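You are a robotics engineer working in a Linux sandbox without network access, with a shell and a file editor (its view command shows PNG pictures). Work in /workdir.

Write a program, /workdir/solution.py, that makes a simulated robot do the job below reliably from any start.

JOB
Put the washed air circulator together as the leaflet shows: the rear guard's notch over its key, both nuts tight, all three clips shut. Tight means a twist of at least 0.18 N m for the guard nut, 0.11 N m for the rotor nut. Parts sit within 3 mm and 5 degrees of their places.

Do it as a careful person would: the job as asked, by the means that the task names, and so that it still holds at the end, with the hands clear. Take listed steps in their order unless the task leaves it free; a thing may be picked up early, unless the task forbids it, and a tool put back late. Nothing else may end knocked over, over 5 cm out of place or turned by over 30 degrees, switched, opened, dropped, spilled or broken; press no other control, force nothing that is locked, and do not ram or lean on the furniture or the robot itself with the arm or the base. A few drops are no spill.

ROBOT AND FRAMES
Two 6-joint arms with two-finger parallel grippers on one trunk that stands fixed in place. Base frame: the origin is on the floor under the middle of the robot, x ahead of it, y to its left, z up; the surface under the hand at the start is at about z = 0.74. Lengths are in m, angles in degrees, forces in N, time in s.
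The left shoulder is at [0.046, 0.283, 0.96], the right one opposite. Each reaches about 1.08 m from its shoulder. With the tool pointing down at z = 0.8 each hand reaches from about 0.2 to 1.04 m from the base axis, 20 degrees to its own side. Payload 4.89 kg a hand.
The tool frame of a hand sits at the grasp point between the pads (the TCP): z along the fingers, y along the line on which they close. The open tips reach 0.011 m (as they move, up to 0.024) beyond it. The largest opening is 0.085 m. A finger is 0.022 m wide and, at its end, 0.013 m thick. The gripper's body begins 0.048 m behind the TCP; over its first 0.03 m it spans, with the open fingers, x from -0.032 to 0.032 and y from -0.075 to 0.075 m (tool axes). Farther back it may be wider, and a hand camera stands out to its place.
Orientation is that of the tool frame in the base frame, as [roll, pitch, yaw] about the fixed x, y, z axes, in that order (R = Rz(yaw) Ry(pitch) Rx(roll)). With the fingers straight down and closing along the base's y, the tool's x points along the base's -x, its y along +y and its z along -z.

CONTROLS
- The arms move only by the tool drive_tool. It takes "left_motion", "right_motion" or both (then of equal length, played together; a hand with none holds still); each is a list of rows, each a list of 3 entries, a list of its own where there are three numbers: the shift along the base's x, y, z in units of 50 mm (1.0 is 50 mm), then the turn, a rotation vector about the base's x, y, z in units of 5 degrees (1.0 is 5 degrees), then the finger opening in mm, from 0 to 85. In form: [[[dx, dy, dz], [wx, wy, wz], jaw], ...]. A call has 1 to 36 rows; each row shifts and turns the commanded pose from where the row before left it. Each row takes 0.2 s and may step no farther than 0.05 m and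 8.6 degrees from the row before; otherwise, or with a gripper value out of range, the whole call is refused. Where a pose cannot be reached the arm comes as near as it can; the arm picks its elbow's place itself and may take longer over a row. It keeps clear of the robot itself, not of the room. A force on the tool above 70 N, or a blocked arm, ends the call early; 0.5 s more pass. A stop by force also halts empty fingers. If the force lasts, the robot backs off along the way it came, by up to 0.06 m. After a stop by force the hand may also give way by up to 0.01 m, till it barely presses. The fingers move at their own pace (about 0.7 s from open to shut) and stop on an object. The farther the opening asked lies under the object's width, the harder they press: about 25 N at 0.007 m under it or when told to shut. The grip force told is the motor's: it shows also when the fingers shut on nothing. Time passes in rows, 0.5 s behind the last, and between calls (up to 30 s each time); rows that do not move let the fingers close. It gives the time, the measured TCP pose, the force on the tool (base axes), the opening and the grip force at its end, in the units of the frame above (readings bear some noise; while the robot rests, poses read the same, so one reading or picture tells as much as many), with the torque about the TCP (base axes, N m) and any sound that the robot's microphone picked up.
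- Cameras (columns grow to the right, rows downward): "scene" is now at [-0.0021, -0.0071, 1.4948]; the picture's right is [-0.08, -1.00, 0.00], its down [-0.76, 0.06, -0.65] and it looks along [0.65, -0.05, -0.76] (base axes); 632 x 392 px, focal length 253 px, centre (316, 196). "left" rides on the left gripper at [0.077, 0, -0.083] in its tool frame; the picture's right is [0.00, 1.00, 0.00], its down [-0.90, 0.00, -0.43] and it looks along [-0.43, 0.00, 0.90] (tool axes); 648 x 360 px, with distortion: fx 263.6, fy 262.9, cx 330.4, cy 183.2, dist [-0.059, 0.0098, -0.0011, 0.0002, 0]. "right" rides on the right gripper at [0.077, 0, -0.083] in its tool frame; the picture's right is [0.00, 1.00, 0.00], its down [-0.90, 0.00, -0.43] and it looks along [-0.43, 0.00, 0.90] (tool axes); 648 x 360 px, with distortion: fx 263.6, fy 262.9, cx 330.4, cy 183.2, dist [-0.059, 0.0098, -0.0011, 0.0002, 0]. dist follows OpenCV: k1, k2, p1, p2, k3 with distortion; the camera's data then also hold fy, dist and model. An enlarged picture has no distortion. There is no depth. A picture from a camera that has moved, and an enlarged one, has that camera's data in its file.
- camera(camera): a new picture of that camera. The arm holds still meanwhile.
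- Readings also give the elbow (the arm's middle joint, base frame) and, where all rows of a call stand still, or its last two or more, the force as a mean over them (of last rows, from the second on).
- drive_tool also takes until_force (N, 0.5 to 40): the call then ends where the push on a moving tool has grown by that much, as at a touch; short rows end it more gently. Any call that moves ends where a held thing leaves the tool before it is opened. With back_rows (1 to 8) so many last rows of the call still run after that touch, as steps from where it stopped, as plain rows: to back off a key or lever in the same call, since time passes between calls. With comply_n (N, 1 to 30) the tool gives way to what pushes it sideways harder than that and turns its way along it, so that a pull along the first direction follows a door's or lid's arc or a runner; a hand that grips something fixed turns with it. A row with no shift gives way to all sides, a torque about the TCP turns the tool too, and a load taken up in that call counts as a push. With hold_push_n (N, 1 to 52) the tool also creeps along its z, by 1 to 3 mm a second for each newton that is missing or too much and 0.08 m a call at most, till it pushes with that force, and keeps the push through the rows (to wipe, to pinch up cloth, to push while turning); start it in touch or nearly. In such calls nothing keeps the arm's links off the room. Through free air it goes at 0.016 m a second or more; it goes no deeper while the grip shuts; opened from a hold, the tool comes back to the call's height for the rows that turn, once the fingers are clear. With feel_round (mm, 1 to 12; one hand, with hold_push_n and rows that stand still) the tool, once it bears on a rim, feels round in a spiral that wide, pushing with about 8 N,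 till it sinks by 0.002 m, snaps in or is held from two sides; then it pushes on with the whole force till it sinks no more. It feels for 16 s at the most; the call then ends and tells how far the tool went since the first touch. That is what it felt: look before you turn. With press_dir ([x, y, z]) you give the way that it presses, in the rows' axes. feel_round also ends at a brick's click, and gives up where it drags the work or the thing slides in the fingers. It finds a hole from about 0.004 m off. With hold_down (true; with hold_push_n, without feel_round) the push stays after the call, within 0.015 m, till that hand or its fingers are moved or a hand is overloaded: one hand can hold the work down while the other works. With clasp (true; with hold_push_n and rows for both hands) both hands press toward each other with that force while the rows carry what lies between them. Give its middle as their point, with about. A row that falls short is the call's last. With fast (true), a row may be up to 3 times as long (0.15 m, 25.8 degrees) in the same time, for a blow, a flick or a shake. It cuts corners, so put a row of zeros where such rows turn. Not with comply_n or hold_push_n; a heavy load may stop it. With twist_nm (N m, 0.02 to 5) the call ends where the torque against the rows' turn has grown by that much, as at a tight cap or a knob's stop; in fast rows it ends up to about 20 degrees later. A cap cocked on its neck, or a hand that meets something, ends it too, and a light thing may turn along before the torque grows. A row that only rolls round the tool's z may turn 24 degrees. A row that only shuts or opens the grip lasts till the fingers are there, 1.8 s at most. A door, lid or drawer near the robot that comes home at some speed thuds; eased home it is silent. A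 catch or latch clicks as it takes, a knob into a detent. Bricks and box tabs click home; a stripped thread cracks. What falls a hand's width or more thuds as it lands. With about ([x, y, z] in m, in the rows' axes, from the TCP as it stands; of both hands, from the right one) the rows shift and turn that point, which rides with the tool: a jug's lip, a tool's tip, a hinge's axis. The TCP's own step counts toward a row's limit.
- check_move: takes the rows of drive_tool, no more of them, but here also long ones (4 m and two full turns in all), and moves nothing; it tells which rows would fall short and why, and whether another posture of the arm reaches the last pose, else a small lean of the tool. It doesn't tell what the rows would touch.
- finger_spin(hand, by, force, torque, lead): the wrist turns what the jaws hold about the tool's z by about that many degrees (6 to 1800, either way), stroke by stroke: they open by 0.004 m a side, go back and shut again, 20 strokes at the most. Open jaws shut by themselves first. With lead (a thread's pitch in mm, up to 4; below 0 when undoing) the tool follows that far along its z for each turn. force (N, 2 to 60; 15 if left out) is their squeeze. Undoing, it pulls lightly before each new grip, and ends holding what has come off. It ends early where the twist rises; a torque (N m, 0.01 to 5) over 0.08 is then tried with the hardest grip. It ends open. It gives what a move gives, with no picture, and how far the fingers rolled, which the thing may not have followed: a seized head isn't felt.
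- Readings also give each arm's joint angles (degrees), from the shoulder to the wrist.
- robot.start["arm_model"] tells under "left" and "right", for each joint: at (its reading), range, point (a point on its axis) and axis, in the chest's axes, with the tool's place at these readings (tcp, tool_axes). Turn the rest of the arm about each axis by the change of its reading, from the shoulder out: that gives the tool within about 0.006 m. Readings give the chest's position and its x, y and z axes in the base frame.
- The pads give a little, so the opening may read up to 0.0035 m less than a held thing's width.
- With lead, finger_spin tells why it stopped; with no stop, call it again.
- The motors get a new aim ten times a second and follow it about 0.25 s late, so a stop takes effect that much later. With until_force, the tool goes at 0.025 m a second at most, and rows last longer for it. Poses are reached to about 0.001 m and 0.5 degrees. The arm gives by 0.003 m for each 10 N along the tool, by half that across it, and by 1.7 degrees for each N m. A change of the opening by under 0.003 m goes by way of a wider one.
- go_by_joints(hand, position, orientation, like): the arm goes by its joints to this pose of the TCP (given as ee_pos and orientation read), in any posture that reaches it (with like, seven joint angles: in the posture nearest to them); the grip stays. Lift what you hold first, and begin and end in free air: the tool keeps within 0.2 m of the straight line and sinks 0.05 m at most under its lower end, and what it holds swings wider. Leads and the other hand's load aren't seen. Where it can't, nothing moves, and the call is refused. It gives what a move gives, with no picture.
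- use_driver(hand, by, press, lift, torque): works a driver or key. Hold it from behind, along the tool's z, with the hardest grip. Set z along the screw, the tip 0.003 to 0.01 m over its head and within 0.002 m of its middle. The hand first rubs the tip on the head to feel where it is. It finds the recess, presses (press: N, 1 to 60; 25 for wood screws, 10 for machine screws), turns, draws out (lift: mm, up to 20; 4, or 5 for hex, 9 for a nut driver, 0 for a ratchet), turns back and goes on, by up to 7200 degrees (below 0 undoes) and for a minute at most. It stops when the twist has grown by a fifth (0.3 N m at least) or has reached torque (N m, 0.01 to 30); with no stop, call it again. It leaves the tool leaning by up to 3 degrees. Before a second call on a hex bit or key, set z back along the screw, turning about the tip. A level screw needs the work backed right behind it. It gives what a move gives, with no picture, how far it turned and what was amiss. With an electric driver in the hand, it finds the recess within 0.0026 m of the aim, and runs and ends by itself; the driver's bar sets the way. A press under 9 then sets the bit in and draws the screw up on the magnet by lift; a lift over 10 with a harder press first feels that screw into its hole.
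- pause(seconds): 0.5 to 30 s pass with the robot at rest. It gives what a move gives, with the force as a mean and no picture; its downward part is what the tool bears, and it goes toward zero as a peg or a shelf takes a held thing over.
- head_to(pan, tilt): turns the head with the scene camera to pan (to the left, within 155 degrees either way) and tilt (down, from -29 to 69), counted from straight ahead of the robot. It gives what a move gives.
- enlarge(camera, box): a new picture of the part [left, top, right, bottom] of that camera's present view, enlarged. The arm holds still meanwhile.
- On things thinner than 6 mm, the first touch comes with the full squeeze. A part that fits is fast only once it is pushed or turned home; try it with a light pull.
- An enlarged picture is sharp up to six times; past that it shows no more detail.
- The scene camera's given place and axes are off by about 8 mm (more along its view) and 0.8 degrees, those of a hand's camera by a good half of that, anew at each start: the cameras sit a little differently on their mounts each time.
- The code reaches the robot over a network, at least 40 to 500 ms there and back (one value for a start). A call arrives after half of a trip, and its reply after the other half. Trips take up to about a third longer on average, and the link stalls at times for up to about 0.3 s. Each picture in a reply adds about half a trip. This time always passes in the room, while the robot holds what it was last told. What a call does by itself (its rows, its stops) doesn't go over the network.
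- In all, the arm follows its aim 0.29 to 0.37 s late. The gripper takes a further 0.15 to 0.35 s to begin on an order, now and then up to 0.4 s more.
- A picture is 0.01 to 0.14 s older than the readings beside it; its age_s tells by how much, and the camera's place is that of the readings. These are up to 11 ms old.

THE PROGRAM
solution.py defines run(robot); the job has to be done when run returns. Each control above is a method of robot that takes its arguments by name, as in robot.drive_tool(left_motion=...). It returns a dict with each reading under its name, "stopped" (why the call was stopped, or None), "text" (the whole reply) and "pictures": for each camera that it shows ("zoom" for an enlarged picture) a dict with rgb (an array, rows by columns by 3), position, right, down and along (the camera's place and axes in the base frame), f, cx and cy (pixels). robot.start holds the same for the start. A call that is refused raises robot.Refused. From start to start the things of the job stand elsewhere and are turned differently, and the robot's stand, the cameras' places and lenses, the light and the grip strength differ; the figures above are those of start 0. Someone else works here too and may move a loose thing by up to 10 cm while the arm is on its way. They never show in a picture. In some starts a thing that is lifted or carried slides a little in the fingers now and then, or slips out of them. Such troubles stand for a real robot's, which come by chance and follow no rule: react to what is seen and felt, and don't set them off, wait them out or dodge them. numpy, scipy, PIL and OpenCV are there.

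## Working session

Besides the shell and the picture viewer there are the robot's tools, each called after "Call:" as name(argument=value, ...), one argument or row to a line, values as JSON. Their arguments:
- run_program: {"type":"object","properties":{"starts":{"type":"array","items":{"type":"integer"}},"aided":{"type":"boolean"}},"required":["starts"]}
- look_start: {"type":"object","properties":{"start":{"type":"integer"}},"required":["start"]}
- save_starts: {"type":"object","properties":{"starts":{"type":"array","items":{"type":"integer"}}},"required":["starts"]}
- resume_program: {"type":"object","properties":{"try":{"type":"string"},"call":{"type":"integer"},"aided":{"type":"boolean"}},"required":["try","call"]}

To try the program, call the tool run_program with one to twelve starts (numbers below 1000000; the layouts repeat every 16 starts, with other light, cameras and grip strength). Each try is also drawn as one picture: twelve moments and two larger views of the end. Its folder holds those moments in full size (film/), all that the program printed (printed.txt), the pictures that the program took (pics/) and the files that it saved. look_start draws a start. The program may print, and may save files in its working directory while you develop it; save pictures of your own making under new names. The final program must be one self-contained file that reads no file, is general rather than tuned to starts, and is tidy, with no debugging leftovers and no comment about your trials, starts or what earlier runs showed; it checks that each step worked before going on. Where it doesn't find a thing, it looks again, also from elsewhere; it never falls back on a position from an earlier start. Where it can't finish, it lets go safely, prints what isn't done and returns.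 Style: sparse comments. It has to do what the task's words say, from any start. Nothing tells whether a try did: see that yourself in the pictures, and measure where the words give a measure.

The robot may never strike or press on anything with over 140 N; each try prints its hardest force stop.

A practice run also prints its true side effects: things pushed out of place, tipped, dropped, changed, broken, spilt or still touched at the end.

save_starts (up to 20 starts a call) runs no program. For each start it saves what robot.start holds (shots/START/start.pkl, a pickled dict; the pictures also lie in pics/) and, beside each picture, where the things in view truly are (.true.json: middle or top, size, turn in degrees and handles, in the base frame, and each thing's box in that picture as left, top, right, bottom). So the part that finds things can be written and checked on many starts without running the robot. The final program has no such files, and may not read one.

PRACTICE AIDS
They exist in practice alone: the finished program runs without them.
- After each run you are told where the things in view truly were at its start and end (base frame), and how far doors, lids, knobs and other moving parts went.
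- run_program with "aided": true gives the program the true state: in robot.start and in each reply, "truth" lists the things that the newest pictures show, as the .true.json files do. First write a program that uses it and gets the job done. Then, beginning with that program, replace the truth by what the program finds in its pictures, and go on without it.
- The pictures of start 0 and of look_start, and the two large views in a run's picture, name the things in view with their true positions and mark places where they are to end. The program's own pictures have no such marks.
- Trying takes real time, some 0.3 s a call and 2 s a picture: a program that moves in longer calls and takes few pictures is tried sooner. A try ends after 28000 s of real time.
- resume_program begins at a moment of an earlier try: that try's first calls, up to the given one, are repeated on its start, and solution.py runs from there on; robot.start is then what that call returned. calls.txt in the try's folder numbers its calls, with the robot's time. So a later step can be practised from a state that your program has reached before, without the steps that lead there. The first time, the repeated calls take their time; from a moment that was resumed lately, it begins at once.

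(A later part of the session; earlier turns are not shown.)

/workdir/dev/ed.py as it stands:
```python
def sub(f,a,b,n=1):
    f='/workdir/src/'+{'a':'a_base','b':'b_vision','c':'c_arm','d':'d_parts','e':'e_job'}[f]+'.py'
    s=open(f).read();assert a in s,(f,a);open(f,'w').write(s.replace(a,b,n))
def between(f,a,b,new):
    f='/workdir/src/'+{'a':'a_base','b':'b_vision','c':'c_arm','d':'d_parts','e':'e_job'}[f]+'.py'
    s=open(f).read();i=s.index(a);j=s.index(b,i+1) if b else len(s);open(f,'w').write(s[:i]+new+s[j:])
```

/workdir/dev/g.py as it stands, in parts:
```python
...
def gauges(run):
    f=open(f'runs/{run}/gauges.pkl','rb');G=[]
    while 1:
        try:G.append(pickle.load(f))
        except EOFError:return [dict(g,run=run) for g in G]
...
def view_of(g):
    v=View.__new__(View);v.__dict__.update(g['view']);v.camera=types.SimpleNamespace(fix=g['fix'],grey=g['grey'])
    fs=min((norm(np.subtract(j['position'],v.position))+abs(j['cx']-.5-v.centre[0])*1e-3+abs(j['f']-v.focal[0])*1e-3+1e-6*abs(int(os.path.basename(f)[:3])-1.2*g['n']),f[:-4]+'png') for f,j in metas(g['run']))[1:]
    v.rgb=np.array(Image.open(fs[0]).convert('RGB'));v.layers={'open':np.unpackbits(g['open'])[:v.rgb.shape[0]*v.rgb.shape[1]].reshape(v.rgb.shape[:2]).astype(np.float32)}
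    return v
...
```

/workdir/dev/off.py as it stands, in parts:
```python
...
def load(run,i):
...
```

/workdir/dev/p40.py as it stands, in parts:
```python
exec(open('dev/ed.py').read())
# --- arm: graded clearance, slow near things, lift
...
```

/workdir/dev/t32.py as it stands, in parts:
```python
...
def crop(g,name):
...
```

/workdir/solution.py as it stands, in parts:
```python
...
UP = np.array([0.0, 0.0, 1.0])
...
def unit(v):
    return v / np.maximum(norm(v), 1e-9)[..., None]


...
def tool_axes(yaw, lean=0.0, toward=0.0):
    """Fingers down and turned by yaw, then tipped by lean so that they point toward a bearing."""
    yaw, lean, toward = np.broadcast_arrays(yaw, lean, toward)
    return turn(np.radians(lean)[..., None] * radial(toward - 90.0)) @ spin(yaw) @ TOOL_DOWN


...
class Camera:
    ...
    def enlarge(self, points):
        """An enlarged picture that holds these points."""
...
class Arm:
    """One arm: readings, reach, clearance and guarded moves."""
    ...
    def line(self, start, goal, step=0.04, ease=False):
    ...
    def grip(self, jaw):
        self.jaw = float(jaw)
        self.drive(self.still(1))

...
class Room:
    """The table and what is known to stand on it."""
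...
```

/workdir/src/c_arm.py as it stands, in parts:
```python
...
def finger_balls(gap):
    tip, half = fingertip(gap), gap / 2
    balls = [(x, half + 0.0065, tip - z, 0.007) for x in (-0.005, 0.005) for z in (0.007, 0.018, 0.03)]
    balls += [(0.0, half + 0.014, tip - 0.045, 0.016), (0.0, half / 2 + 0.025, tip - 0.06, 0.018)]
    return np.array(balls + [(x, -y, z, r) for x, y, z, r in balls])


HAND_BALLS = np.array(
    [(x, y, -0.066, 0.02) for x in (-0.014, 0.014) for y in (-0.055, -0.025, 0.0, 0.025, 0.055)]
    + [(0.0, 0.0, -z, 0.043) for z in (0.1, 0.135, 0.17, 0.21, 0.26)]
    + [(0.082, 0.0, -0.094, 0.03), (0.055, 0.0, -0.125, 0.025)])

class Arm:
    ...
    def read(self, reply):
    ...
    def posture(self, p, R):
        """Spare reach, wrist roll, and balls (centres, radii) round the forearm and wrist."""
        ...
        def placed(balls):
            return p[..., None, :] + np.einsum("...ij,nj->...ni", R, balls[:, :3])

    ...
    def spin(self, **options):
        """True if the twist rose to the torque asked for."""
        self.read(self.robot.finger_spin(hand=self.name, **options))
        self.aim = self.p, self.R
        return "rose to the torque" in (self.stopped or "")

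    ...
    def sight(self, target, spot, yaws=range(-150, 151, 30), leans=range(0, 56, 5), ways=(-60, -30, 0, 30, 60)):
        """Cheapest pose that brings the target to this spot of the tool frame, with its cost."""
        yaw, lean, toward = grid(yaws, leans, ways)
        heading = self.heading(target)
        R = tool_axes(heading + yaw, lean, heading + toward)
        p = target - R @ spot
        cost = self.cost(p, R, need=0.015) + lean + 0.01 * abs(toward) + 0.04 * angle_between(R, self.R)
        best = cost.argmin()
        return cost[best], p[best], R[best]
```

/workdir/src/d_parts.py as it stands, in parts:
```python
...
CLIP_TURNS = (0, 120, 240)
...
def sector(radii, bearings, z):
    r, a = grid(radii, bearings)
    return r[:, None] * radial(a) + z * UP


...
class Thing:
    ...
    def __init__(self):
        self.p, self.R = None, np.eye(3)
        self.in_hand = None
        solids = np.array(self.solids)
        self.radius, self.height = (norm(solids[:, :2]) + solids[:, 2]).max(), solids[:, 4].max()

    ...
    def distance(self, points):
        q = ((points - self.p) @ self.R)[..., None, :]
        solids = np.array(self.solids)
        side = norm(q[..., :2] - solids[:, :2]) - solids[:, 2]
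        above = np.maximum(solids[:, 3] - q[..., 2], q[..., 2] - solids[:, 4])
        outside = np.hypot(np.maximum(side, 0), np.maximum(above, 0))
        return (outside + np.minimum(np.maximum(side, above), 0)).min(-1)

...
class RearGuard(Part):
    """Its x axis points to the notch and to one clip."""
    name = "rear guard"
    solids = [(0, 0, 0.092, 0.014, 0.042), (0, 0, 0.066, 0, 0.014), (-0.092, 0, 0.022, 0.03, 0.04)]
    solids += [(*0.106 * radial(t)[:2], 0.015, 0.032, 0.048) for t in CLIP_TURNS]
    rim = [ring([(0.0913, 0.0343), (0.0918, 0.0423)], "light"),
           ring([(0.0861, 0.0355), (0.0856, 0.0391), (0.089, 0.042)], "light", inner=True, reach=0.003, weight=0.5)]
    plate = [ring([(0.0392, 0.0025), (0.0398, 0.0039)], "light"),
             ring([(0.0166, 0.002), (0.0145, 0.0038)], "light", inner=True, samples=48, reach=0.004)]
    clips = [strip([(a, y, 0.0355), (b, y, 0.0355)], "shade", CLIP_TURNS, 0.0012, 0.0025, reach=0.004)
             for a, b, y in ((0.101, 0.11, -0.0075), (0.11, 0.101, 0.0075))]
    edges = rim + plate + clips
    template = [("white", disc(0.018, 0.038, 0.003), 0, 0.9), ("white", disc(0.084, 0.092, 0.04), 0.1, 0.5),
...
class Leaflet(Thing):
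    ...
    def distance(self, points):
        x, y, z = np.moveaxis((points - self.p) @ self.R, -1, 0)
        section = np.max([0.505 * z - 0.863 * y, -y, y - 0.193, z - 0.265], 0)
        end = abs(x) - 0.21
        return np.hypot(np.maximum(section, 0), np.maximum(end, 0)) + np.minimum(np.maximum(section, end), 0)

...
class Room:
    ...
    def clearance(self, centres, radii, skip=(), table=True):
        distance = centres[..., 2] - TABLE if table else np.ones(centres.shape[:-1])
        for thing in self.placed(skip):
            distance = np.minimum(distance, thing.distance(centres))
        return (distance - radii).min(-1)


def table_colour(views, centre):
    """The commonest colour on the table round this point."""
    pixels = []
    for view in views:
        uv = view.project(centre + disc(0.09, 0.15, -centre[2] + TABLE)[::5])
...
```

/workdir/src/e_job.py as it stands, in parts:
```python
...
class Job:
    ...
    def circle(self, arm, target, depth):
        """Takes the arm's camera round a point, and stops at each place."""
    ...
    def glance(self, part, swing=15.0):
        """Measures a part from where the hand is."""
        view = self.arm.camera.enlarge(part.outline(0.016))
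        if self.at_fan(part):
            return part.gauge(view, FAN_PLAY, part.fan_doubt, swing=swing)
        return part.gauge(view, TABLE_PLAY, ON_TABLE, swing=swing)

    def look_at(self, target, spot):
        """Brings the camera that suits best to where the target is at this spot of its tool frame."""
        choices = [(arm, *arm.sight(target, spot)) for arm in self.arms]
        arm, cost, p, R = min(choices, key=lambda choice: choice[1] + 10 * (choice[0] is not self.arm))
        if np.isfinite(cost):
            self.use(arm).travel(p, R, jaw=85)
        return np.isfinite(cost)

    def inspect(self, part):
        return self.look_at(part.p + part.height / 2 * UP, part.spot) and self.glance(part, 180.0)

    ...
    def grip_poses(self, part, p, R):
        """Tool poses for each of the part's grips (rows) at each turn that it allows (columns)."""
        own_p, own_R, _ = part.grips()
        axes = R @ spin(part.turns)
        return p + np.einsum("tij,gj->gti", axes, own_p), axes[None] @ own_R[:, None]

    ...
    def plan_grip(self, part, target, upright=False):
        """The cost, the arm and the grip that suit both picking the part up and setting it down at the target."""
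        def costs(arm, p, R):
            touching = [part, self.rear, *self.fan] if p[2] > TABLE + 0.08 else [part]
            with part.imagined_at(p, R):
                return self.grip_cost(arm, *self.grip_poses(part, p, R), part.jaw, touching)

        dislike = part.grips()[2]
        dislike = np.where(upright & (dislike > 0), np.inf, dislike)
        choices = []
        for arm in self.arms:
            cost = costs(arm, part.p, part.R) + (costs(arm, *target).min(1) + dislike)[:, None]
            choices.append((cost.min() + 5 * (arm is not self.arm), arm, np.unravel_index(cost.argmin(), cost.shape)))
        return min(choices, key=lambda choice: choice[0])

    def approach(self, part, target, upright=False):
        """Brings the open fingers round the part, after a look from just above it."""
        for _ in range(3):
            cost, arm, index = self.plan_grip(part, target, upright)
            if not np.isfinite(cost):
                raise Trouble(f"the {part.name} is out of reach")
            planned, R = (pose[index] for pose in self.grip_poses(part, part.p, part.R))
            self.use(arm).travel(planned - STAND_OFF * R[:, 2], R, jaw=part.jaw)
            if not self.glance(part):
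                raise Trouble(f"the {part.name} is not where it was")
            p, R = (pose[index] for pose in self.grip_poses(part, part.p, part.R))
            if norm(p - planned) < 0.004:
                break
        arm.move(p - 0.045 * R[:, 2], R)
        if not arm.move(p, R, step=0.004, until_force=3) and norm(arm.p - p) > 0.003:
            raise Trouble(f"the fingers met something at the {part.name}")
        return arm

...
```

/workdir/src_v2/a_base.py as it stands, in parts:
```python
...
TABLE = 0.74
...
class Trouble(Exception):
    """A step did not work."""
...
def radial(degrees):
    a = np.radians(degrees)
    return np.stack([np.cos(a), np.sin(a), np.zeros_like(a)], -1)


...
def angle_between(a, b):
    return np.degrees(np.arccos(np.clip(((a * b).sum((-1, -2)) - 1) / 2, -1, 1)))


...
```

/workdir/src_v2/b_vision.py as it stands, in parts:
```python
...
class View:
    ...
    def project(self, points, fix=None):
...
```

```bash
cd /workdir && cat > dev/t35.py <<'E'
import sys;sys.argv=sys.argv[:1];exec(open('dev/g.py').read())
run='028_start56';G={g['n']:g for g in gauges(run)};job=load(run,9);a=job.arms[0]
g=G[188];R=g['view']['tool_R'];p=g['view']['tool_p']+.07*R[:,2];a.gap=.046
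print('goal',p*1e3,'z axis',R[:,2]*100,'x axis',R[:,0]*100,'leaflet',job.leaflet.p*1e3,job.leaflet.yaw,'rear yaw',job.rear.yaw)
spare,roll,c,r=a.posture(p,R);print('spare',spare,roll)
B=np.vstack([np.c_[c,r],np.c_[p+HAND_BALLS[:,:3]@R.T,HAND_BALLS[:,3]],np.c_[p+finger_balls(.046)[:,:3]@R.T,finger_balls(.046)[:,3]]])
for t in job.room.placed([job.rotor_nut]):
    d=t.distance(B[:,:3])-B[:,3];i=d.argmin();print(t.name,'%.1f'%(d[i]*1e3),i,(B[i,:3]-p)@R*1e3)
d=B[:,2]-B[:,3]-TABLE;i=d.argmin();print('table',d[i],i)
print({k:v['centre'] for k,v in g['T'].items()})
E
python3 dev/t35.py; sed -n '186,192p' runs/028_start56/calls.txt; ls runs/028_start56/film
```

```text
goal [931.3 220.5 770.8] z axis [  0.3 -64.3 -76.6] x axis [  0.2  76.6 -64.3] leaflet [995.4 200.1 740. ] -87.052145251255 rear yaw -156.0946005949407
spare 0.05500828110677325 -97.64010437565024
motor 22.3 11 [-14. -55. -66.]
leaflet 21.4 20 [ 14.  55. -66.]
rear guard 7.8 21 [   0.    0. -100.]
guard nut 51.6 11 [-14. -55. -66.]
rotor 22.4 11 [-14. -55. -66.]
front guard 364.6 36 [ -5.  -29.5  14.6]
table 0.009244213340203089 39
{'circulator motor': [0.792, 0.213, 0.824], 'rear wire guard': [0.8, 0.216, 0.866], 'rotor': [0.797, 0.212, 0.882], 'front wire guard': [0.721, -0.219, 0.769], 'guard nut': [0.792, 0.213, 0.856], 'rotor nut': [0.928, 0.21, 0.751], 'right guard clip': [0.879, 0.149, 0.882], 'left guard clip': [0.803, 0.319, 0.882], 'leaflet': [1.088, 0.204, 0.873], 'lower guard clip': [0.694, 0.168, 0.882], 'parking deck': [0.962, 0.42, 0.431], 'toy garage base': [1.005, 0.105, 0.46]}
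186 599.7 s drive_tool
187 603.3 s drive_tool
188 603.6 s enlarge
189 604.9 s drive_tool
190 608.3 s drive_tool
191 617.9 s drive_tool
192 619.3 s drive_tool
00_0s.png
01_24s.png
02_57s.png
03_108s.png
04_142s.png
05_178s.png
06_228s.png
07_289s.png
08_524s.png
09_729s.png
10_906s.png
11_1104s.png
```

```bash
cd /workdir && cat src/[a-d]_*.py > solution.py && cat >> solution.py <<'E'

from PIL import Image
def run(robot):
    r=robot.head_to(pan=14,tilt=38)
    pic=r['pictures']['scene'] if 'scene' in r.get('pictures',{}) else robot.camera(camera='scene')['pictures']['scene']
    def uv(pic,P):
        d=np.array(P)-pic['position'];return pic['cx']+pic['f']*(d@pic['right'])/(d@pic['along']),pic['cy']+pic['f']*(d@pic['down'])/(d@pic['along'])
    u,v=uv(pic,[.91,.29,.83]);ims=[robot.enlarge(camera='scene',box=[int(u-54),int(v-36),int(u+54),int(v+36)])['pictures']['zoom']['rgb']]
    print(r['left_force'],r['left_ee_pos'],r['right_ee_pos'])
    R=tool_axes(20.,30.,60.)
    for tgt,R in (([.93,.27,.8],tool_axes(50.,35.,50.)),):
        p=np.array(tgt)-R@[0,0,.3]
        r=robot.go_by_joints(hand='right',position=p.tolist(),orientation=Rotation.from_matrix(R).as_euler('xyz',degrees=True).tolist())
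        pic=robot.camera(camera='right')['pictures']['right'];u,v=uv(pic,tgt)
        ims.append(robot.enlarge(camera='right',box=[int(u-120),max(0,int(v-100)),int(u+120),int(v+60)])['pictures']['zoom']['rgb'])
    r0=robot.pause(seconds=1);print('rest',r0['left_mean force'] if 'left_mean force' in r0 else r0['left_force'],r0['left_ft_torque'])
    Rl=Rotation.from_euler('xyz',r0['left_orientation'],degrees=True).as_matrix();z=Rl[:,2]
    for i in range(4):
        r=robot.drive_tool(left_motion=[[(z*.02).tolist(),[0,0,0],45.5]]+[[[0,0,0],[0,0,0],45.5]]*6)
        print(r['left_ee_pos'],r.get('left_mean force'),r['left_ft_torque'])
    Image.fromarray(np.hstack([cv2.resize(np.asarray(i),(600,400)) for i in ims])).save('look.png')
E
```

```text
(no output)
```

Call:
resume_program(
  try="028_start56",
  call=190,
)

```text
start 56: the program crashed; ended at 596 s after 1 calls; force stops 0; side effects: deskfan rear is still touched; picture: runs/029_start56/film.png
truly, at the start (base frame, m): circulator motor middle [0.792, 0.212, 0.824], turned -65.0 degrees; rear wire guard middle [0.787, 0.462, 0.761], turned -5.0 degrees; rotor middle [0.952, -0.194, 0.754], turned -95.0 degrees; front wire guard middle [0.721, -0.219, 0.769], turned 178.0 degrees; guard nut middle [0.812, 0.039, 0.748], turned -34.0 degrees; rotor nut middle [0.928, 0.21, 0.751], turned 70.0 degrees; lower guard clip middle [0.776, 0.345, 0.777], turned to -0.0 degrees (shut 90.0, open 0.0); left guard clip middle [0.699, 0.515, 0.777], turned to -0.0 degrees (shut 90.0, open 0.0)
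truly, at the end (base frame, m): circulator motor middle [0.791, 0.212, 0.824], turned -63.0 degrees; rear wire guard middle [0.799, 0.216, 0.866], turned -63.0 degrees; rotor middle [0.796, 0.211, 0.882], turned -67.0 degrees; front wire guard middle [0.721, -0.219, 0.769], turned 178.0 degrees; guard nut middle [0.791, 0.212, 0.856], turned -105.0 degrees; rotor nut middle [0.928, 0.21, 0.751], turned 70.0 degrees; right guard clip middle [0.881, 0.153, 0.882], turned to -0.0 degrees (shut 90.0, open 0.0); leaflet middle [1.088, 0.204, 0.873], turned -87.0 degrees; left guard clip middle [0.797, 0.319, 0.882], turned to -0.0 degrees (shut 90.0, open 0.0); lower guard clip middle [0.695, 0.163, 0.882], turned to -0.0 degrees (shut 90.0, open 0.0); toy garage base middle [1.005, 0.105, 0.46], turned -90.0 degrees; parking deck middle [0.962, 0.42, 0.431], turned -90.0 degrees; parts board middle [1.05, 0.42, 0.412], turned -90.0 degrees
truly, parts that move: lower guard clip turns from 90 (shut) to 0 (open) degrees: -0 at the start, -0 to -0 on the way, -0 at the end; left guard clip turns from 90 (shut) to 0 (open) degrees: -0 at the start, -0 to -0 on the way, -0 at the end; right guard clip turns from 90 (shut) to 0 (open) degrees: -0 at the start, -0 to -0 on the way, -0 at the end
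Traceback (most recent call last):
  File "solution.py", line 1032, in run
    r=robot.head_to(pan=14,tilt=38)
Refused: no such method
```

```bash
cd /workdir && cat > dev/t36.py <<'E'
import sys;sys.argv=sys.argv[:1];exec(open('dev/g.py').read())
ims=[]
for run,ns in (('028_start56',(193,230)),('028_start59',None)):
    G=[g for g in gauges(run) if g['name']=='rear guard' and g['ok'] and not g['held']]
    for g in ([g for g in G if g['n'] in ns] if ns else G[:1]+G[3:4]):
        v=view_of(g);x,y=np.meshgrid(np.arange(-.135,.135,.0005),np.arange(.135,-.135,-.0005))
        P=g['p']+np.dstack([x,y,0*x+.036])@g['R'].T
        im=cv2.remap(v.rgb,v.project(P).astype(np.float32),None,cv2.INTER_LINEAR)
        for a,b,r,_,_ in RearGuard.solids:cv2.circle(im,(int(270+a*2000),int(270-b*2000)),int(r*2000),(255,0,255),1)
        ims.append(im)
Image.fromarray(np.hstack([ims[0],ims[2]])).save('pics/m.png')
E
python3 dev/t36.py && echo drawn
```

```text
drawn
```

View /workdir/pics/m.png

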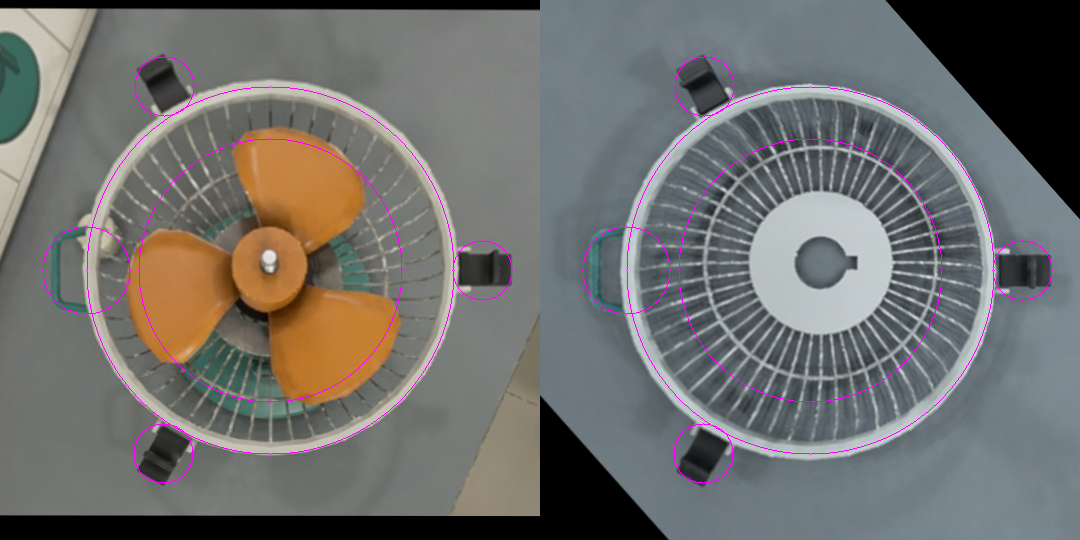

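```bash
cd /workdir && cat >> dev/t35.py <<'E'
p=p-.003*R[:,2];rear=job.rear
for nm,P in dict(handle=np.array([(-.109,y,.036) for y in(-.018,0,.018)]+[(-.095,y,.036) for y in(-.023,.023)]),rim=sector((.092,),range(150,260,15),.036),clip=np.array([(.12,y,.036) for y in(-.0075,.0075)])@spin(240).T).items():
    print(nm,(((rear.p+P@rear.R.T)-p)@R*1e3).round().astype(int).tolist())
E
python3 dev/t35.py | tail -3; ls shots/*/pics | head -5; python3 - <<'E'
from PIL import Image
import glob
a=Image.open('/workdir/runs/029_start56/film.png');print(a.size)
a.crop((0,600,1280,1000)).save('/workdir/pics/m.png')
E
```

```text
handle [[-32, -45, -114], [-44, -38, -104], [-57, -31, -93], [-32, -60, -114], [-65, -41, -87]]
rim [[-85, -46, -69], [-67, -47, -85], [-49, -53, -99], [-34, -66, -113], [-21, -83, -123], [-12, -104, -131], [-8, -128, -134], [-9, -152, -134]]
clip [[13, -117, -152], [14, -132, -153]]
shots/0/pics:
000_left.json
000_left.png
000_left.true.json
000_right.json
(1280, 1000)
```

View /workdir/pics/m.png

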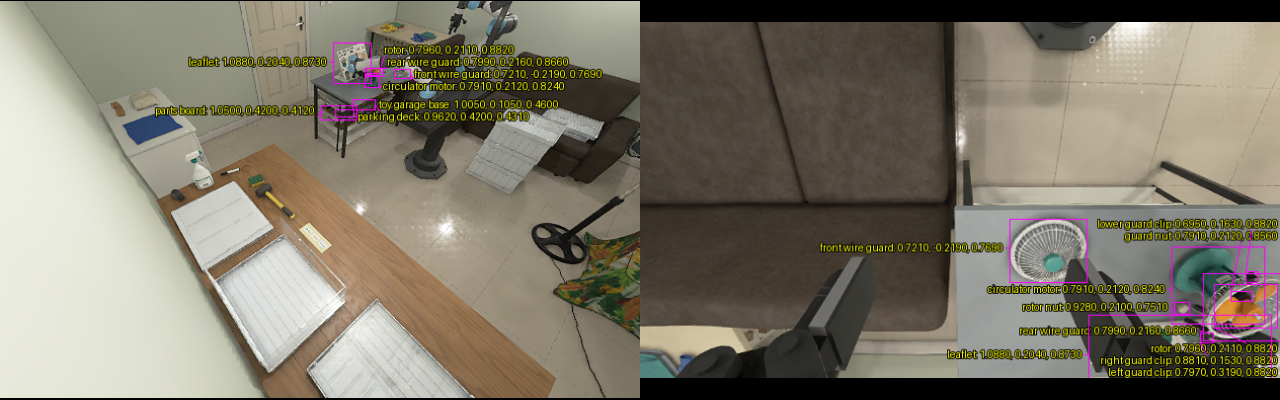

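```bash
cd /workdir && cat src/[a-d]_*.py > solution.py && cat >> solution.py <<'E'

from PIL import Image
def run(robot):
    cam=robot.start['pictures']['scene'];c=np.array(cam['position']);a=Arm(robot,'left',Room());ims=[]
    mid=np.array([.55,.06,1.1]);d=unit(mid-c);z=unit(np.cross(d,UP));o=np.cross(z,d)
    for x,jaw in((d,45),(d,85),(o,45)):
        if x is o and o[2]<0:x=-o
        R=np.c_[x,np.cross(z,x),z];p=mid+.11*z
        a.read(robot.go_by_joints(hand='left',position=p.tolist(),orientation=Rotation.from_matrix(R).as_euler('xyz',degrees=True).tolist()))
        a.grip(jaw)
        def uv(pic,P):
            q=P-np.array(pic['position']);return np.stack([pic['cx']+pic['f']*(q@pic['right'])/(q@pic['along']),pic['cy']+pic['f']*(q@pic['down'])/(q@pic['along'])],-1)
        u,v=uv(cam,mid);pic=robot.enlarge(camera='scene',box=[int(u-80),int(v-55),int(u+80),int(v+55)])['pictures']['zoom']
        side=a.R[:,1] if abs(x@d)>.5 else a.R[:,0];k=1 if abs(x@d)>.5 else 0
        Z,Y=np.meshgrid(np.arange(-.27,.04,.0005),np.arange(.13,-.13,-.0005))
        im=cv2.remap(np.asarray(pic['rgb']),uv(pic,a.p+Z[...,None]*a.R[:,2]+Y[...,None]*side).astype(np.float32),None,cv2.INTER_LINEAR)
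        im=(255*(im/255.)**.6).astype(np.uint8)
        for b in np.vstack([HAND_BALLS,finger_balls(a.gap)]):cv2.circle(im,(int((b[2]+.27)*2000),int((.13-b[k])*2000)),int(b[3]*2000),(255,0,255),1)
        for t in np.arange(-.25,.03,.05):cv2.line(im,(int((t+.27)*2000),0),(int((t+.27)*2000),12),(255,255,0),2)
        ims.append(im)
    Image.fromarray(np.hstack(ims)).save('look.png')
E
```

```text
(no output)
```

Call:
resume_program(
  try="028_start56",
  call=1,
)

```text
start 56: the program crashed; ended at 1 s after 0 calls; force stops 0; side effects: none; picture: runs/030_start56/film.png
truly, at the start (base frame, m): circulator motor middle [0.792, 0.212, 0.824], turned -65.0 degrees; rear wire guard middle [0.787, 0.462, 0.761], turned -5.0 degrees; rotor middle [0.952, -0.194, 0.754], turned -95.0 degrees; front wire guard middle [0.721, -0.219, 0.769], turned 178.0 degrees; guard nut middle [0.812, 0.039, 0.748], turned -34.0 degrees; rotor nut middle [0.928, 0.21, 0.751], turned 70.0 degrees; lower guard clip middle [0.776, 0.345, 0.777], turned to -0.0 degrees (shut 90.0, open 0.0); left guard clip middle [0.699, 0.515, 0.777], turned to -0.0 degrees (shut 90.0, open 0.0)
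truly, at the end (base frame, m): circulator motor middle [0.792, 0.212, 0.824], turned -65.0 degrees; rear wire guard middle [0.787, 0.462, 0.761], turned -5.0 degrees; rotor middle [0.952, -0.194, 0.754], turned -95.0 degrees; front wire guard middle [0.721, -0.219, 0.769], turned 178.0 degrees; guard nut middle [0.812, 0.039, 0.748], turned -34.0 degrees; rotor nut middle [0.928, 0.21, 0.751], turned 70.0 degrees; lower guard clip middle [0.776, 0.345, 0.777], turned to -0.0 degrees (shut 90.0, open 0.0)
truly, parts that move: lower guard clip turns from 90 (shut) to 0 (open) degrees: -0 at the start, -0 to -0 on the way, -0 at the end; left guard clip turns from 90 (shut) to 0 (open) degrees: -0 at the start, -0 to -0 on the way, -0 at the end
Traceback (most recent call last):
  File "solution.py", line 1032, in run
    cam=robot.start['pictures']['scene'];c=np.array(cam['position']);a=Arm(robot,'left',Room());ims=[]
        ~~~~~~~~~~~~~~~~~~~~~~~^^^^^^^^^
KeyError: 'scene'
```

```bash
cd /workdir && python3 - <<'E'
s=open('solution.py').read()
s=s.replace("cam=robot.start['pictures']['scene'];","cam=robot.camera(camera='scene')['pictures']['scene'];robot.start=dict(robot.start,arm_model={'left':{'point':[[0,0,0]]}},pictures=robot.camera(camera='left')['pictures']);")
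open('solution.py','w').write(s)
E
```

```text
(no output)
```

Call:
resume_program(
  try="028_start56",
  call=1,
)

```text
start 56: the program crashed; ended at 7 s after 5 calls; force stops 0; side effects: none; picture: runs/031_start56/film.png
truly, at the start (base frame, m): circulator motor middle [0.792, 0.212, 0.824], turned -65.0 degrees; rear wire guard middle [0.787, 0.462, 0.761], turned -5.0 degrees; rotor middle [0.952, -0.194, 0.754], turned -95.0 degrees; front wire guard middle [0.721, -0.219, 0.769], turned 178.0 degrees; guard nut middle [0.812, 0.039, 0.748], turned -34.0 degrees; rotor nut middle [0.928, 0.21, 0.751], turned 70.0 degrees; lower guard clip middle [0.776, 0.345, 0.777], turned to -0.0 degrees (shut 90.0, open 0.0); left guard clip middle [0.699, 0.515, 0.777], turned to -0.0 degrees (shut 90.0, open 0.0)
truly, at the end (base frame, m): circulator motor middle [0.792, 0.212, 0.824], turned -65.0 degrees; rear wire guard middle [0.787, 0.462, 0.761], turned -5.0 degrees; rotor middle [0.952, -0.194, 0.754], turned -95.0 degrees; front wire guard middle [0.721, -0.219, 0.769], turned 178.0 degrees; guard nut middle [0.812, 0.039, 0.748], turned -34.0 degrees; rotor nut middle [0.928, 0.21, 0.751], turned 70.0 degrees
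truly, parts that move: lower guard clip turns from 90 (shut) to 0 (open) degrees: -0 at the start, -0 to -0 on the way, -0 at the end; left guard clip turns from 90 (shut) to 0 (open) degrees: -0 at the start, -0 to -0 on the way, -0 at the end
Traceback (most recent call last):
  File "solution.py", line 1041, in run
    u,v=uv(cam,mid);pic=robot.enlarge(camera='scene',box=[int(u-80),int(v-55),int(u+80),int(v+55)])['pictures']['zoom']
                        ~~~~~~~~~~~~~^^^^^^^^^^^^^^^^^^^^^^^^^^^^^^^^^^^^^^^^^^^^^^^^^^^^^^^^^^^^^^
Refused: -9 is not a number from 0 to 392
```

```bash
cd /workdir && sed -i "s/mid=np.array(\[.55,.06,1.1\]);/mid=c+.62*unit(np.array(cam['along'])-.4*np.array(cam['down']));print(mid,cam['along']);/" solution.py
```

```text
(no output)
```

Call:
resume_program(
  try="028_start56",
  call=1,
)

```text
start 56: the program crashed; ended at 2 s after 3 calls; force stops 0; side effects: none; picture: runs/032_start56/film.png
truly, at the start (base frame, m): circulator motor middle [0.792, 0.212, 0.824], turned -65.0 degrees; rear wire guard middle [0.787, 0.462, 0.761], turned -5.0 degrees; rotor middle [0.952, -0.194, 0.754], turned -95.0 degrees; front wire guard middle [0.721, -0.219, 0.769], turned 178.0 degrees; guard nut middle [0.812, 0.039, 0.748], turned -34.0 degrees; rotor nut middle [0.928, 0.21, 0.751], turned 70.0 degrees; lower guard clip middle [0.776, 0.345, 0.777], turned to -0.0 degrees (shut 90.0, open 0.0); left guard clip middle [0.699, 0.515, 0.777], turned to -0.0 degrees (shut 90.0, open 0.0)
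truly, at the end (base frame, m): circulator motor middle [0.792, 0.212, 0.824], turned -65.0 degrees; rear wire guard middle [0.787, 0.462, 0.761], turned -5.0 degrees; rotor middle [0.952, -0.194, 0.754], turned -95.0 degrees; front wire guard middle [0.721, -0.219, 0.769], turned 178.0 degrees; guard nut middle [0.812, 0.039, 0.748], turned -34.0 degrees; rotor nut middle [0.928, 0.21, 0.751], turned 70.0 degrees; lower guard clip middle [0.776, 0.345, 0.777], turned to -0.0 degrees (shut 90.0, open 0.0)
truly, parts that move: lower guard clip turns from 90 (shut) to 0 (open) degrees: -0 at the start, -0 to -0 on the way, -0 at the end; left guard clip turns from 90 (shut) to 0 (open) degrees: -0 at the start, -0 to -0 on the way, -0 at the end
[-0.45217906  2.01084053  1.67987878] [ 0.488  -0.4193 -0.7655]
Traceback (most recent call last):
  File "solution.py", line 1037, in run
    a.read(robot.go_by_joints(hand='left',position=p.tolist(),orientation=Rotation.from_matrix(R).as_euler('xyz',degrees=True).tolist()))
           ~~~~~~~~~~~~~~~~~~^^^^^^^^^^^^^^^^^^^^^^^^^^^^^^^^^^^^^^^^^^^^^^^^^^^^^^^^^^^^^^^^^^^^^^^^^^^^^^^^^^^^^^^^^^^^^^^^^^^^^^^^^^^
Refused: it found no way there; nothing moved
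```

Call:
resume_program(
  try="019_start0",
  call=1,
)

```text
start 0: the program ran to its end; ended at 14 s after 11 calls; force stops 0; side effects: none; picture: runs/033_start0/film.png
truly, at the start (base frame, m): circulator motor middle [0.736, -0.174, 0.824], turned -160.0 degrees; rear wire guard middle [0.466, -0.124, 0.761], turned -14.0 degrees; rotor middle [0.948, 0.027, 0.754], turned 51.0 degrees; front wire guard middle [1.011, -0.184, 0.769], turned 89.0 degrees; guard nut middle [0.807, 0.096, 0.748], turned -70.0 degrees; rotor nut middle [0.786, 0.001, 0.751], turned 145.0 degrees; leaflet middle [0.795, 0.26, 0.873], turned 0.0 degrees; lower guard clip middle [0.437, -0.237, 0.777], turned to -0.0 degrees (shut 90.0, open 0.0); right guard clip middle [0.567, -0.104, 0.777], turned to -0.0 degrees (shut 90.0, open 0.0); left guard clip middle [0.386, -0.058, 0.777], turned to -0.0 degrees (shut 90.0, open 0.0)
truly, at the end (base frame, m): circulator motor middle [0.736, -0.174, 0.824], turned -160.0 degrees; rear wire guard middle [0.466, -0.124, 0.761], turned -14.0 degrees; rotor middle [0.948, 0.027, 0.754], turned 51.0 degrees; front wire guard middle [1.011, -0.184, 0.769], turned 89.0 degrees; guard nut middle [0.807, 0.096, 0.748], turned -70.0 degrees; rotor nut middle [0.786, 0.001, 0.751], turned 145.0 degrees; lower guard clip middle [0.437, -0.237, 0.777], turned to -0.0 degrees (shut 90.0, open 0.0); right guard clip middle [0.567, -0.104, 0.777], turned to -0.0 degrees (shut 90.0, open 0.0); left guard clip middle [0.386, -0.058, 0.777], turned to -0.0 degrees (shut 90.0, open 0.0)
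truly, parts that move: lower guard clip turns from 90 (shut) to 0 (open) degrees: -0 at the start, -0 to -0 on the way, -0 at the end; right guard clip turns from 90 (shut) to 0 (open) degrees: -0 at the start, -0 to -0 on the way, -0 at the end; left guard clip turns from 90 (shut) to 0 (open) degrees: -0 at the start, -0 to -0 on the way, -0 at the end
[ 0.54477438 -0.05326771  1.20636118] [ 0.6468 -0.0546 -0.7607]
```

```bash
cd /workdir && python3 -c "
from PIL import Image
a=Image.open('runs/033_start0/look.png');a.resize((1550,433)).save('pics/m.png')"
```

```text
(no output)
```

View /workdir/pics/m.png

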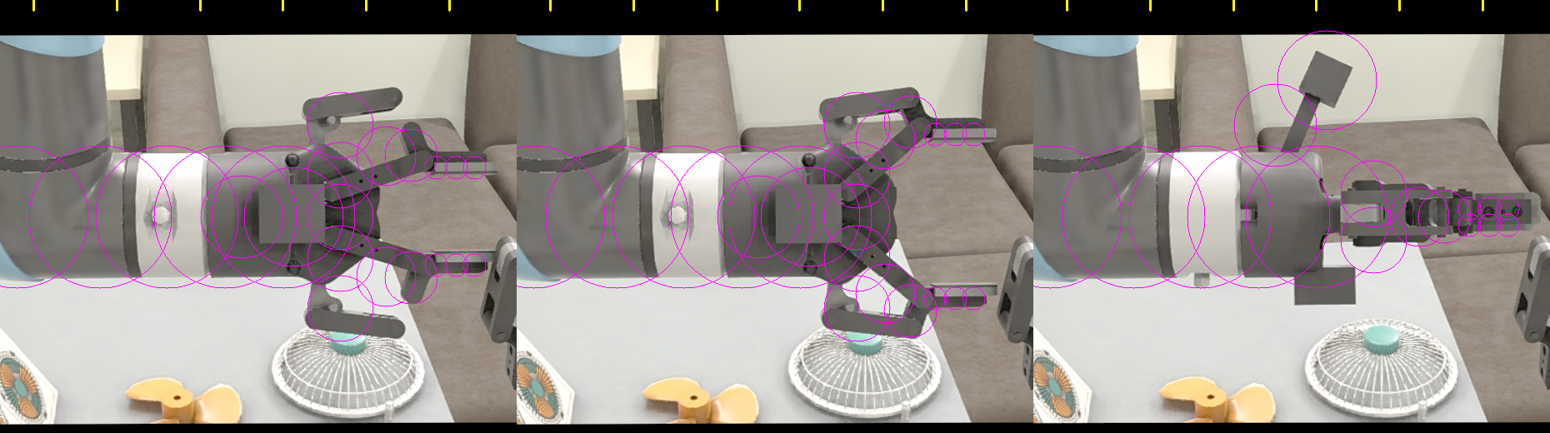

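```bash
cd /workdir && cat src/[a-d]_*.py > solution.py && cat >> solution.py <<'E'

from PIL import Image
def run(robot):
    def uv(pic,P):
        d=np.array(P)-pic['position'];return pic['cx']+pic['f']*(d@pic['right'])/(d@pic['along']),pic['cy']+pic['f']*(d@pic['down'])/(d@pic['along'])
    ims=[];tgt=np.array([.87,.29,.87])
    r0=robot.pause(seconds=3);print('rest',r0.get('left_mean force'),r0['left_force'],r0['left_ft_torque'],r0['left_ee_pos'],r0['left_joint angles'],r0['left_elbow'])
    for R in (tool_axes(80.+180,50.,80.),tool_axes(30.+180,55.,30.)):
        p=tgt-R@[-.05,0,.27]
        r=robot.go_by_joints(hand='right',position=p.tolist(),orientation=Rotation.from_matrix(R).as_euler('xyz',degrees=True).tolist())
        pic=robot.camera(camera='right')['pictures']['right'];u,v=uv(pic,tgt)
        ims.append(robot.enlarge(camera='right',box=[int(u-130),max(0,int(v-110)),int(u+130),min(360,int(v+70))])['pictures']['zoom']['rgb'])
        Image.fromarray(np.hstack([cv2.resize(np.asarray(i),(650,450))[::-1,::-1] for i in ims])).save('look.png')
E
```

```text
(no output)
```

Call:
resume_program(
  try="028_start56",
  call=190,
)

```text
start 56: the program ran to its end; ended at 610 s after 7 calls; force stops 0; side effects: deskfan rear is still touched; picture: runs/034_start56/film.png
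truly, at the start (base frame, m): circulator motor middle [0.792, 0.212, 0.824], turned -65.0 degrees; rear wire guard middle [0.787, 0.462, 0.761], turned -5.0 degrees; rotor middle [0.952, -0.194, 0.754], turned -95.0 degrees; front wire guard middle [0.721, -0.219, 0.769], turned 178.0 degrees; guard nut middle [0.812, 0.039, 0.748], turned -34.0 degrees; rotor nut middle [0.928, 0.21, 0.751], turned 70.0 degrees; lower guard clip middle [0.776, 0.345, 0.777], turned to -0.0 degrees (shut 90.0, open 0.0); left guard clip middle [0.699, 0.515, 0.777], turned to -0.0 degrees (shut 90.0, open 0.0)
truly, at the end (base frame, m): circulator motor middle [0.791, 0.212, 0.824], turned -63.0 degrees; rear wire guard middle [0.799, 0.216, 0.866], turned -63.0 degrees; rotor middle [0.796, 0.211, 0.882], turned -67.0 degrees; front wire guard middle [0.721, -0.219, 0.769], turned 178.0 degrees; guard nut middle [0.791, 0.212, 0.856], turned -105.0 degrees; rotor nut middle [0.928, 0.21, 0.751], turned 70.0 degrees; right guard clip middle [0.881, 0.153, 0.882], turned to -0.0 degrees (shut 90.0, open 0.0); leaflet middle [1.088, 0.204, 0.873], turned -87.0 degrees; lower guard clip middle [0.695, 0.163, 0.882], turned to -0.0 degrees (shut 90.0, open 0.0); left guard clip middle [0.797, 0.319, 0.882], turned to -0.0 degrees (shut 90.0, open 0.0); toy garage base middle [1.005, 0.105, 0.46], turned -90.0 degrees; parking deck middle [0.962, 0.42, 0.431], turned -90.0 degrees; parts board middle [1.05, 0.42, 0.412], turned -90.0 degrees
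truly, parts that move: lower guard clip turns from 90 (shut) to 0 (open) degrees: -0 at the start, -0 to -0 on the way, -0 at the end; left guard clip turns from 90 (shut) to 0 (open) degrees: -0 at the start, -0 to -0 on the way, -0 at the end; right guard clip turns from 90 (shut) to 0 (open) degrees: -0 at the start, -0 to -0 on the way, -0 at the end
rest [0.12, 0.34, 0.22] [-0.2, -0.4, -0.1] [-0.02, 0.02, -0.07] [0.9292, 0.2289, 0.7846] [-6.4, 66.9, 0.0, 45.5, 109.1, 50.7, -97.3] [0.4522, 0.4584, 1.1294]
```

View /workdir/runs/034_start56/look.png

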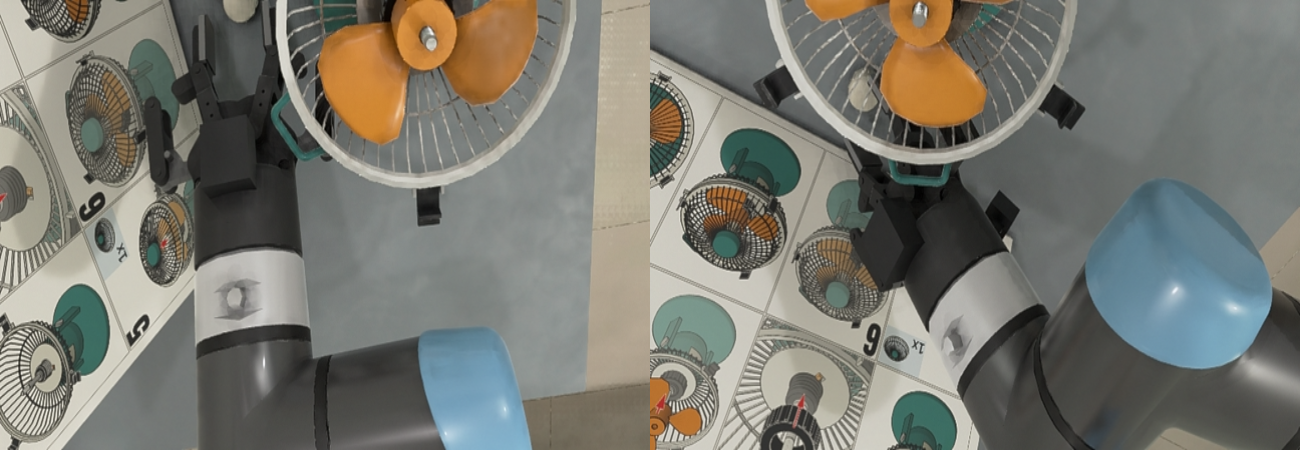

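```bash
cd /workdir && cat > dev/p41.py <<'E'
exec(open('dev/ed.py').read())
sub('c',"(0.0, half / 2 + 0.025, tip - 0.06, 0.018)]","(0.0, half / 2 + 0.025, tip - 0.06, 0.018),\n              (0.0, 0.067, -0.038, 0.012)]")
sub('c',"""    + [(0.082, 0.0, -0.094, 0.03), (0.055, 0.0, -0.125, 0.025)])""","""    + [(x, y, z, 0.027) for x in (-0.022, 0.022) for y in (-0.024, 0.024) for z in (-0.1, -0.13)]
    + [(-0.034, 0.0, -0.095, 0.028), (0.082, 0.0, -0.094, 0.03), (0.055, 0.0, -0.125, 0.025)])""")
sub('c',"""        best = cost.argmin()
        return cost[best], p[best], R[best]""","""        cost = cost + 25 * self.room.blockers(p + R @ self.camera.mount_p, target)
        best = cost.argmin()
        return cost[best], p[best], R[best]""")
sub('d',"""0.014), (-0.092, 0, 0.022, 0.03, 0.04)]
    solids += [(*0.106 * radial(t)[:2], 0.015, 0.032, 0.048) for t in CLIP_TURNS]""","""0.014)]
    solids += [(-0.096, y, 0.017, 0.031, 0.04) for y in (-0.01, 0.01)]
    solids += [(*0.107 * radial(t)[:2], 0.016, 0.032, 0.048) for t in CLIP_TURNS]""")
sub('d',"""        return (distance - radii).min(-1)
""","""        return (distance - radii).min(-1)

    def blockers(self, eyes, target):
        \"\"\"How many things lie between each eye and the target, other than those at the target itself.\"\"\"
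        points = target + (eyes - target)[:, None] * np.linspace(0.1, 1, 19)[:, None]
        return sum(t.distance(points).min(1) < 0.012 for t in self.placed() if t.distance(target) > 0.012)
""")
sub('d',"""        self.in_hand = None
        solids""","""        self.in_hand = None
        self.blocked = []
        solids""")
sub('e',"""        return self.look_at(part.p + part.height / 2 * UP, part.spot) and self.glance(part, 180.0)""",
"""        middle = part.p + part.height / 2 * UP
        return any(self.look_at(middle, part.spot + [0, 0, back]) and self.glance(part, 180.0) for back in (0, 0.09))""")
sub('e',"""        choices = []
        for arm in self.arms:
            cost = costs(arm, part.p, part.R) + (costs(arm, *target).min(1) + dislike)[:, None]
""","""        axes = self.grip_poses(part, part.p, part.R)[1]
        shunned = sum(4 * np.maximum(35 - angle_between(axes, R), 0) for R in part.blocked)
        choices = []
        for arm in self.arms:
            cost = costs(arm, part.p, part.R) + shunned + (costs(arm, *target).min(1) + dislike)[:, None]
""")
sub('e',"""            raise Trouble(f"the fingers met something at the {part.name}")""","""            part.blocked.append(R)
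            raise Trouble(f"the hand met something at the {part.name}")""")
E
python3 dev/p41.py; cat dev/plan2.py | head -30
```

```text
__name__='x';exec(open('dev/plan.py').read())
for s in range(16):
    job=setup(s);out=[];t0=time.time()
    for part in job.parts:
        c,arm,ix=job.plan_grip(part,job.seat_pose(part));p,R=(a[ix] for a in job.grip_poses(part,part.p,part.R))
        out.append(f'{c:4.0f}{arm.name[0]} L{tilt_of(-R):2.0f}'+('' if part is job.rear else f' >{job.effort(part):4.0f}'))
    print(f'{s:2d}',*out,f'{time.time()-t0:.1f}s',sep=' | ')
```

```bash
cd /workdir && python3 dev/plan2.py 2>&1 | tail -18
```

```text
Traceback (most recent call last):
  File "/workdir/dev/plan2.py", line 3, in <module>
    job=setup(s);out=[];t0=time.time()
  File "<string>", line 14, in setup
  File "<string>", line 7, in truth
NameError: name 'STARTS' is not defined
```

```bash
cd /workdir && cat dev/plan.py | head -24; ls shots | tr '\n' ' '; grep -l STARTS dev/*.py | head -3; python3 -c "
import json;d=json.load(open('shots/0/pics/000_left.true.json'));print(str(d)[:500])"
```

```text
import json
exec(open('dev/off.py').read());exec(open('src/e_job.py').read())
NM={'motor':'circulator motor','rear guard':'rear wire guard','front guard':'front wire guard'}
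def truth(s):
    T={}
    for k in (s,s+16):
        if k in STARTS:T=pickle.load(open(f'data/{k}.pkl','rb'))['T']
    for f in glob.glob(f'shots/{s}/pics/*.true.json'):
        d=json.load(open(f));d=d if isinstance(d,list) else d.get('things',d)
        for t in d:T[t['name']]=t
    T.setdefault('leaflet',dict(centre=[1.14,.13],yaw=-90));T.setdefault('rotor nut',dict(centre=[.928,.21],yaw=0))
    return T
def setup(s):
    T=truth(s);st=pickle.load(open(f'shots/{s}/start.pkl','rb'));job=Job(types.SimpleNamespace(start=st))
    for t in job.room.things:
        d=T[NM.get(t.name,t.name)];t.p=np.array([*d['centre'][:2],TABLE]);t.R=spin(d['yaw']-(0 if t.name in('leaflet','rotor') else 90))
        if t is job.rear:t.p=t.p+.0095*t.R[:,0]
        if t is job.leaflet:t.p=t.p-.0965*t.R[:,1]
    return job
if __name__=='__main__':
  for s in range(16):
    job=setup(s);out=[];t0=time.time()
    for part in job.parts:
        try:
0 1 10 11 12 13 14 15 2 3 4 5 6 7 8 9 dev/blade.py
dev/plan.py
dev/shape.py
{'time_s': 0.0, 'things': [{'name': 'circulator motor', 'centre': [0.736, -0.174, 0.824], 'size': [0.15, 0.15, 0.169], 'yaw': -160.0, 'tilt': 0, 'foot_top_z': [0.74, 0.909], 'box': [-7, 180, 129, 289]}, {'name': 'rear wire guard', 'centre': [0.466, -0.124, 0.761], 'size': [0.182, 0.201, 0.042], 'yaw': -14.0, 'tilt': 0, 'foot_top_z': [0.74, 0.782], 'box': [-6, -7, 102, 120]}, {'name': 'rotor', 'centre': [0.948, 0.027, 0.754], 'size': [0.14, 0.138, 0.028], 'yaw': 51.0, 'tilt': 0, 'foot_top_z': [0.
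```

```bash
cd /workdir && echo "STARTS=[int(os.path.basename(f)[:-4]) for f in glob.glob('/workdir/data/*.pkl') if os.path.basename(f)[:-4].isdigit()]" >> dev/off.py && python3 dev/plan2.py 2>&1 | tail -18
```

```text
 0 |    4l L18 |   14r L 5 >  14 |   24l L20 >  24 |    5r L 0 >   8 |   30r L25 >  31 | 5.6s
 1 |    6l L18 |   15l L10 >  28 |   12r L 5 >  12 |   33r L15 >  33 |    0l L 0 >   0 | 5.6s
 2 |    3l L18 |   14l L10 >  15 |   17r L10 >  17 |   10r L 5 >  11 |   10r L 5 >  10 | 6.6s
 3 |    2l L18 |   22l L15 >  22 |   20r L15 >  20 |    5l L 5 >  14 |    5r L 0 >   5 | 6.6s
 4 |    2l L18 |   11l L 0 >  55 |   25r L20 >  25 |   13l L 0 >  55 |    0l L 0 >   0 | 6.4s
 5 |    4l L18 |    9r L 0 >  29 |   24r L15 >  24 |    5r L 0 >   5 |   25r L20 >  44 | 5.8s
 6 |    8r L18 |    9r L 0 >  11 |  infl L 0 > inf |   13l L10 >  30 |   40r L35 >  41 | 6.1s
 7 |    4l L18 |   10l L 5 >  28 |   15r L10 >  15 |   31l L30 >  35 |    5l L 5 >   5 | 6.8s
 8 |    2l L18 |    4l L 0 >   7 |   30r L25 >  30 |    6l L 0 >  84 |   10l L10 >  10 | 7.3s
 9 |    3l L18 |   10l L 5 >  31 |   20r L15 >  20 |    0l L 0 >   1 |    0l L 0 >   0 | 6.4s
10 |    4l L18 |    9r L 0 >   9 |   39r L30 >  66 |    6r L 0 >  13 |   40r L35 >  40 | 5.5s
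11 |    4l L18 |   10l L 5 >  16 |   20r L15 >  20 |   26l L25 >  48 |    0l L 0 >   0 | 5.7s
12 |    3l L18 |    4l L 0 >  10 |   20r L15 >  20 |    2l L 0 >  34 |    0l L 0 >   0 | 5.7s
13 |    4l L18 |    9r L 0 >   9 |   30r L25 >  35 |    5r L 0 >  24 |   35r L30 >  35 | 5.4s
14 |    4l L18 |    9r L 0 >  10 |   89r L45 > inf |    5r L 0 >   5 |   51r L45 >  86 | 5.5s
15 |    8l L18 |   34l L20 >  96 |   15r L10 >  15 |   21l L20 >  57 |    5l L 5 >   5 | 5.4s
```

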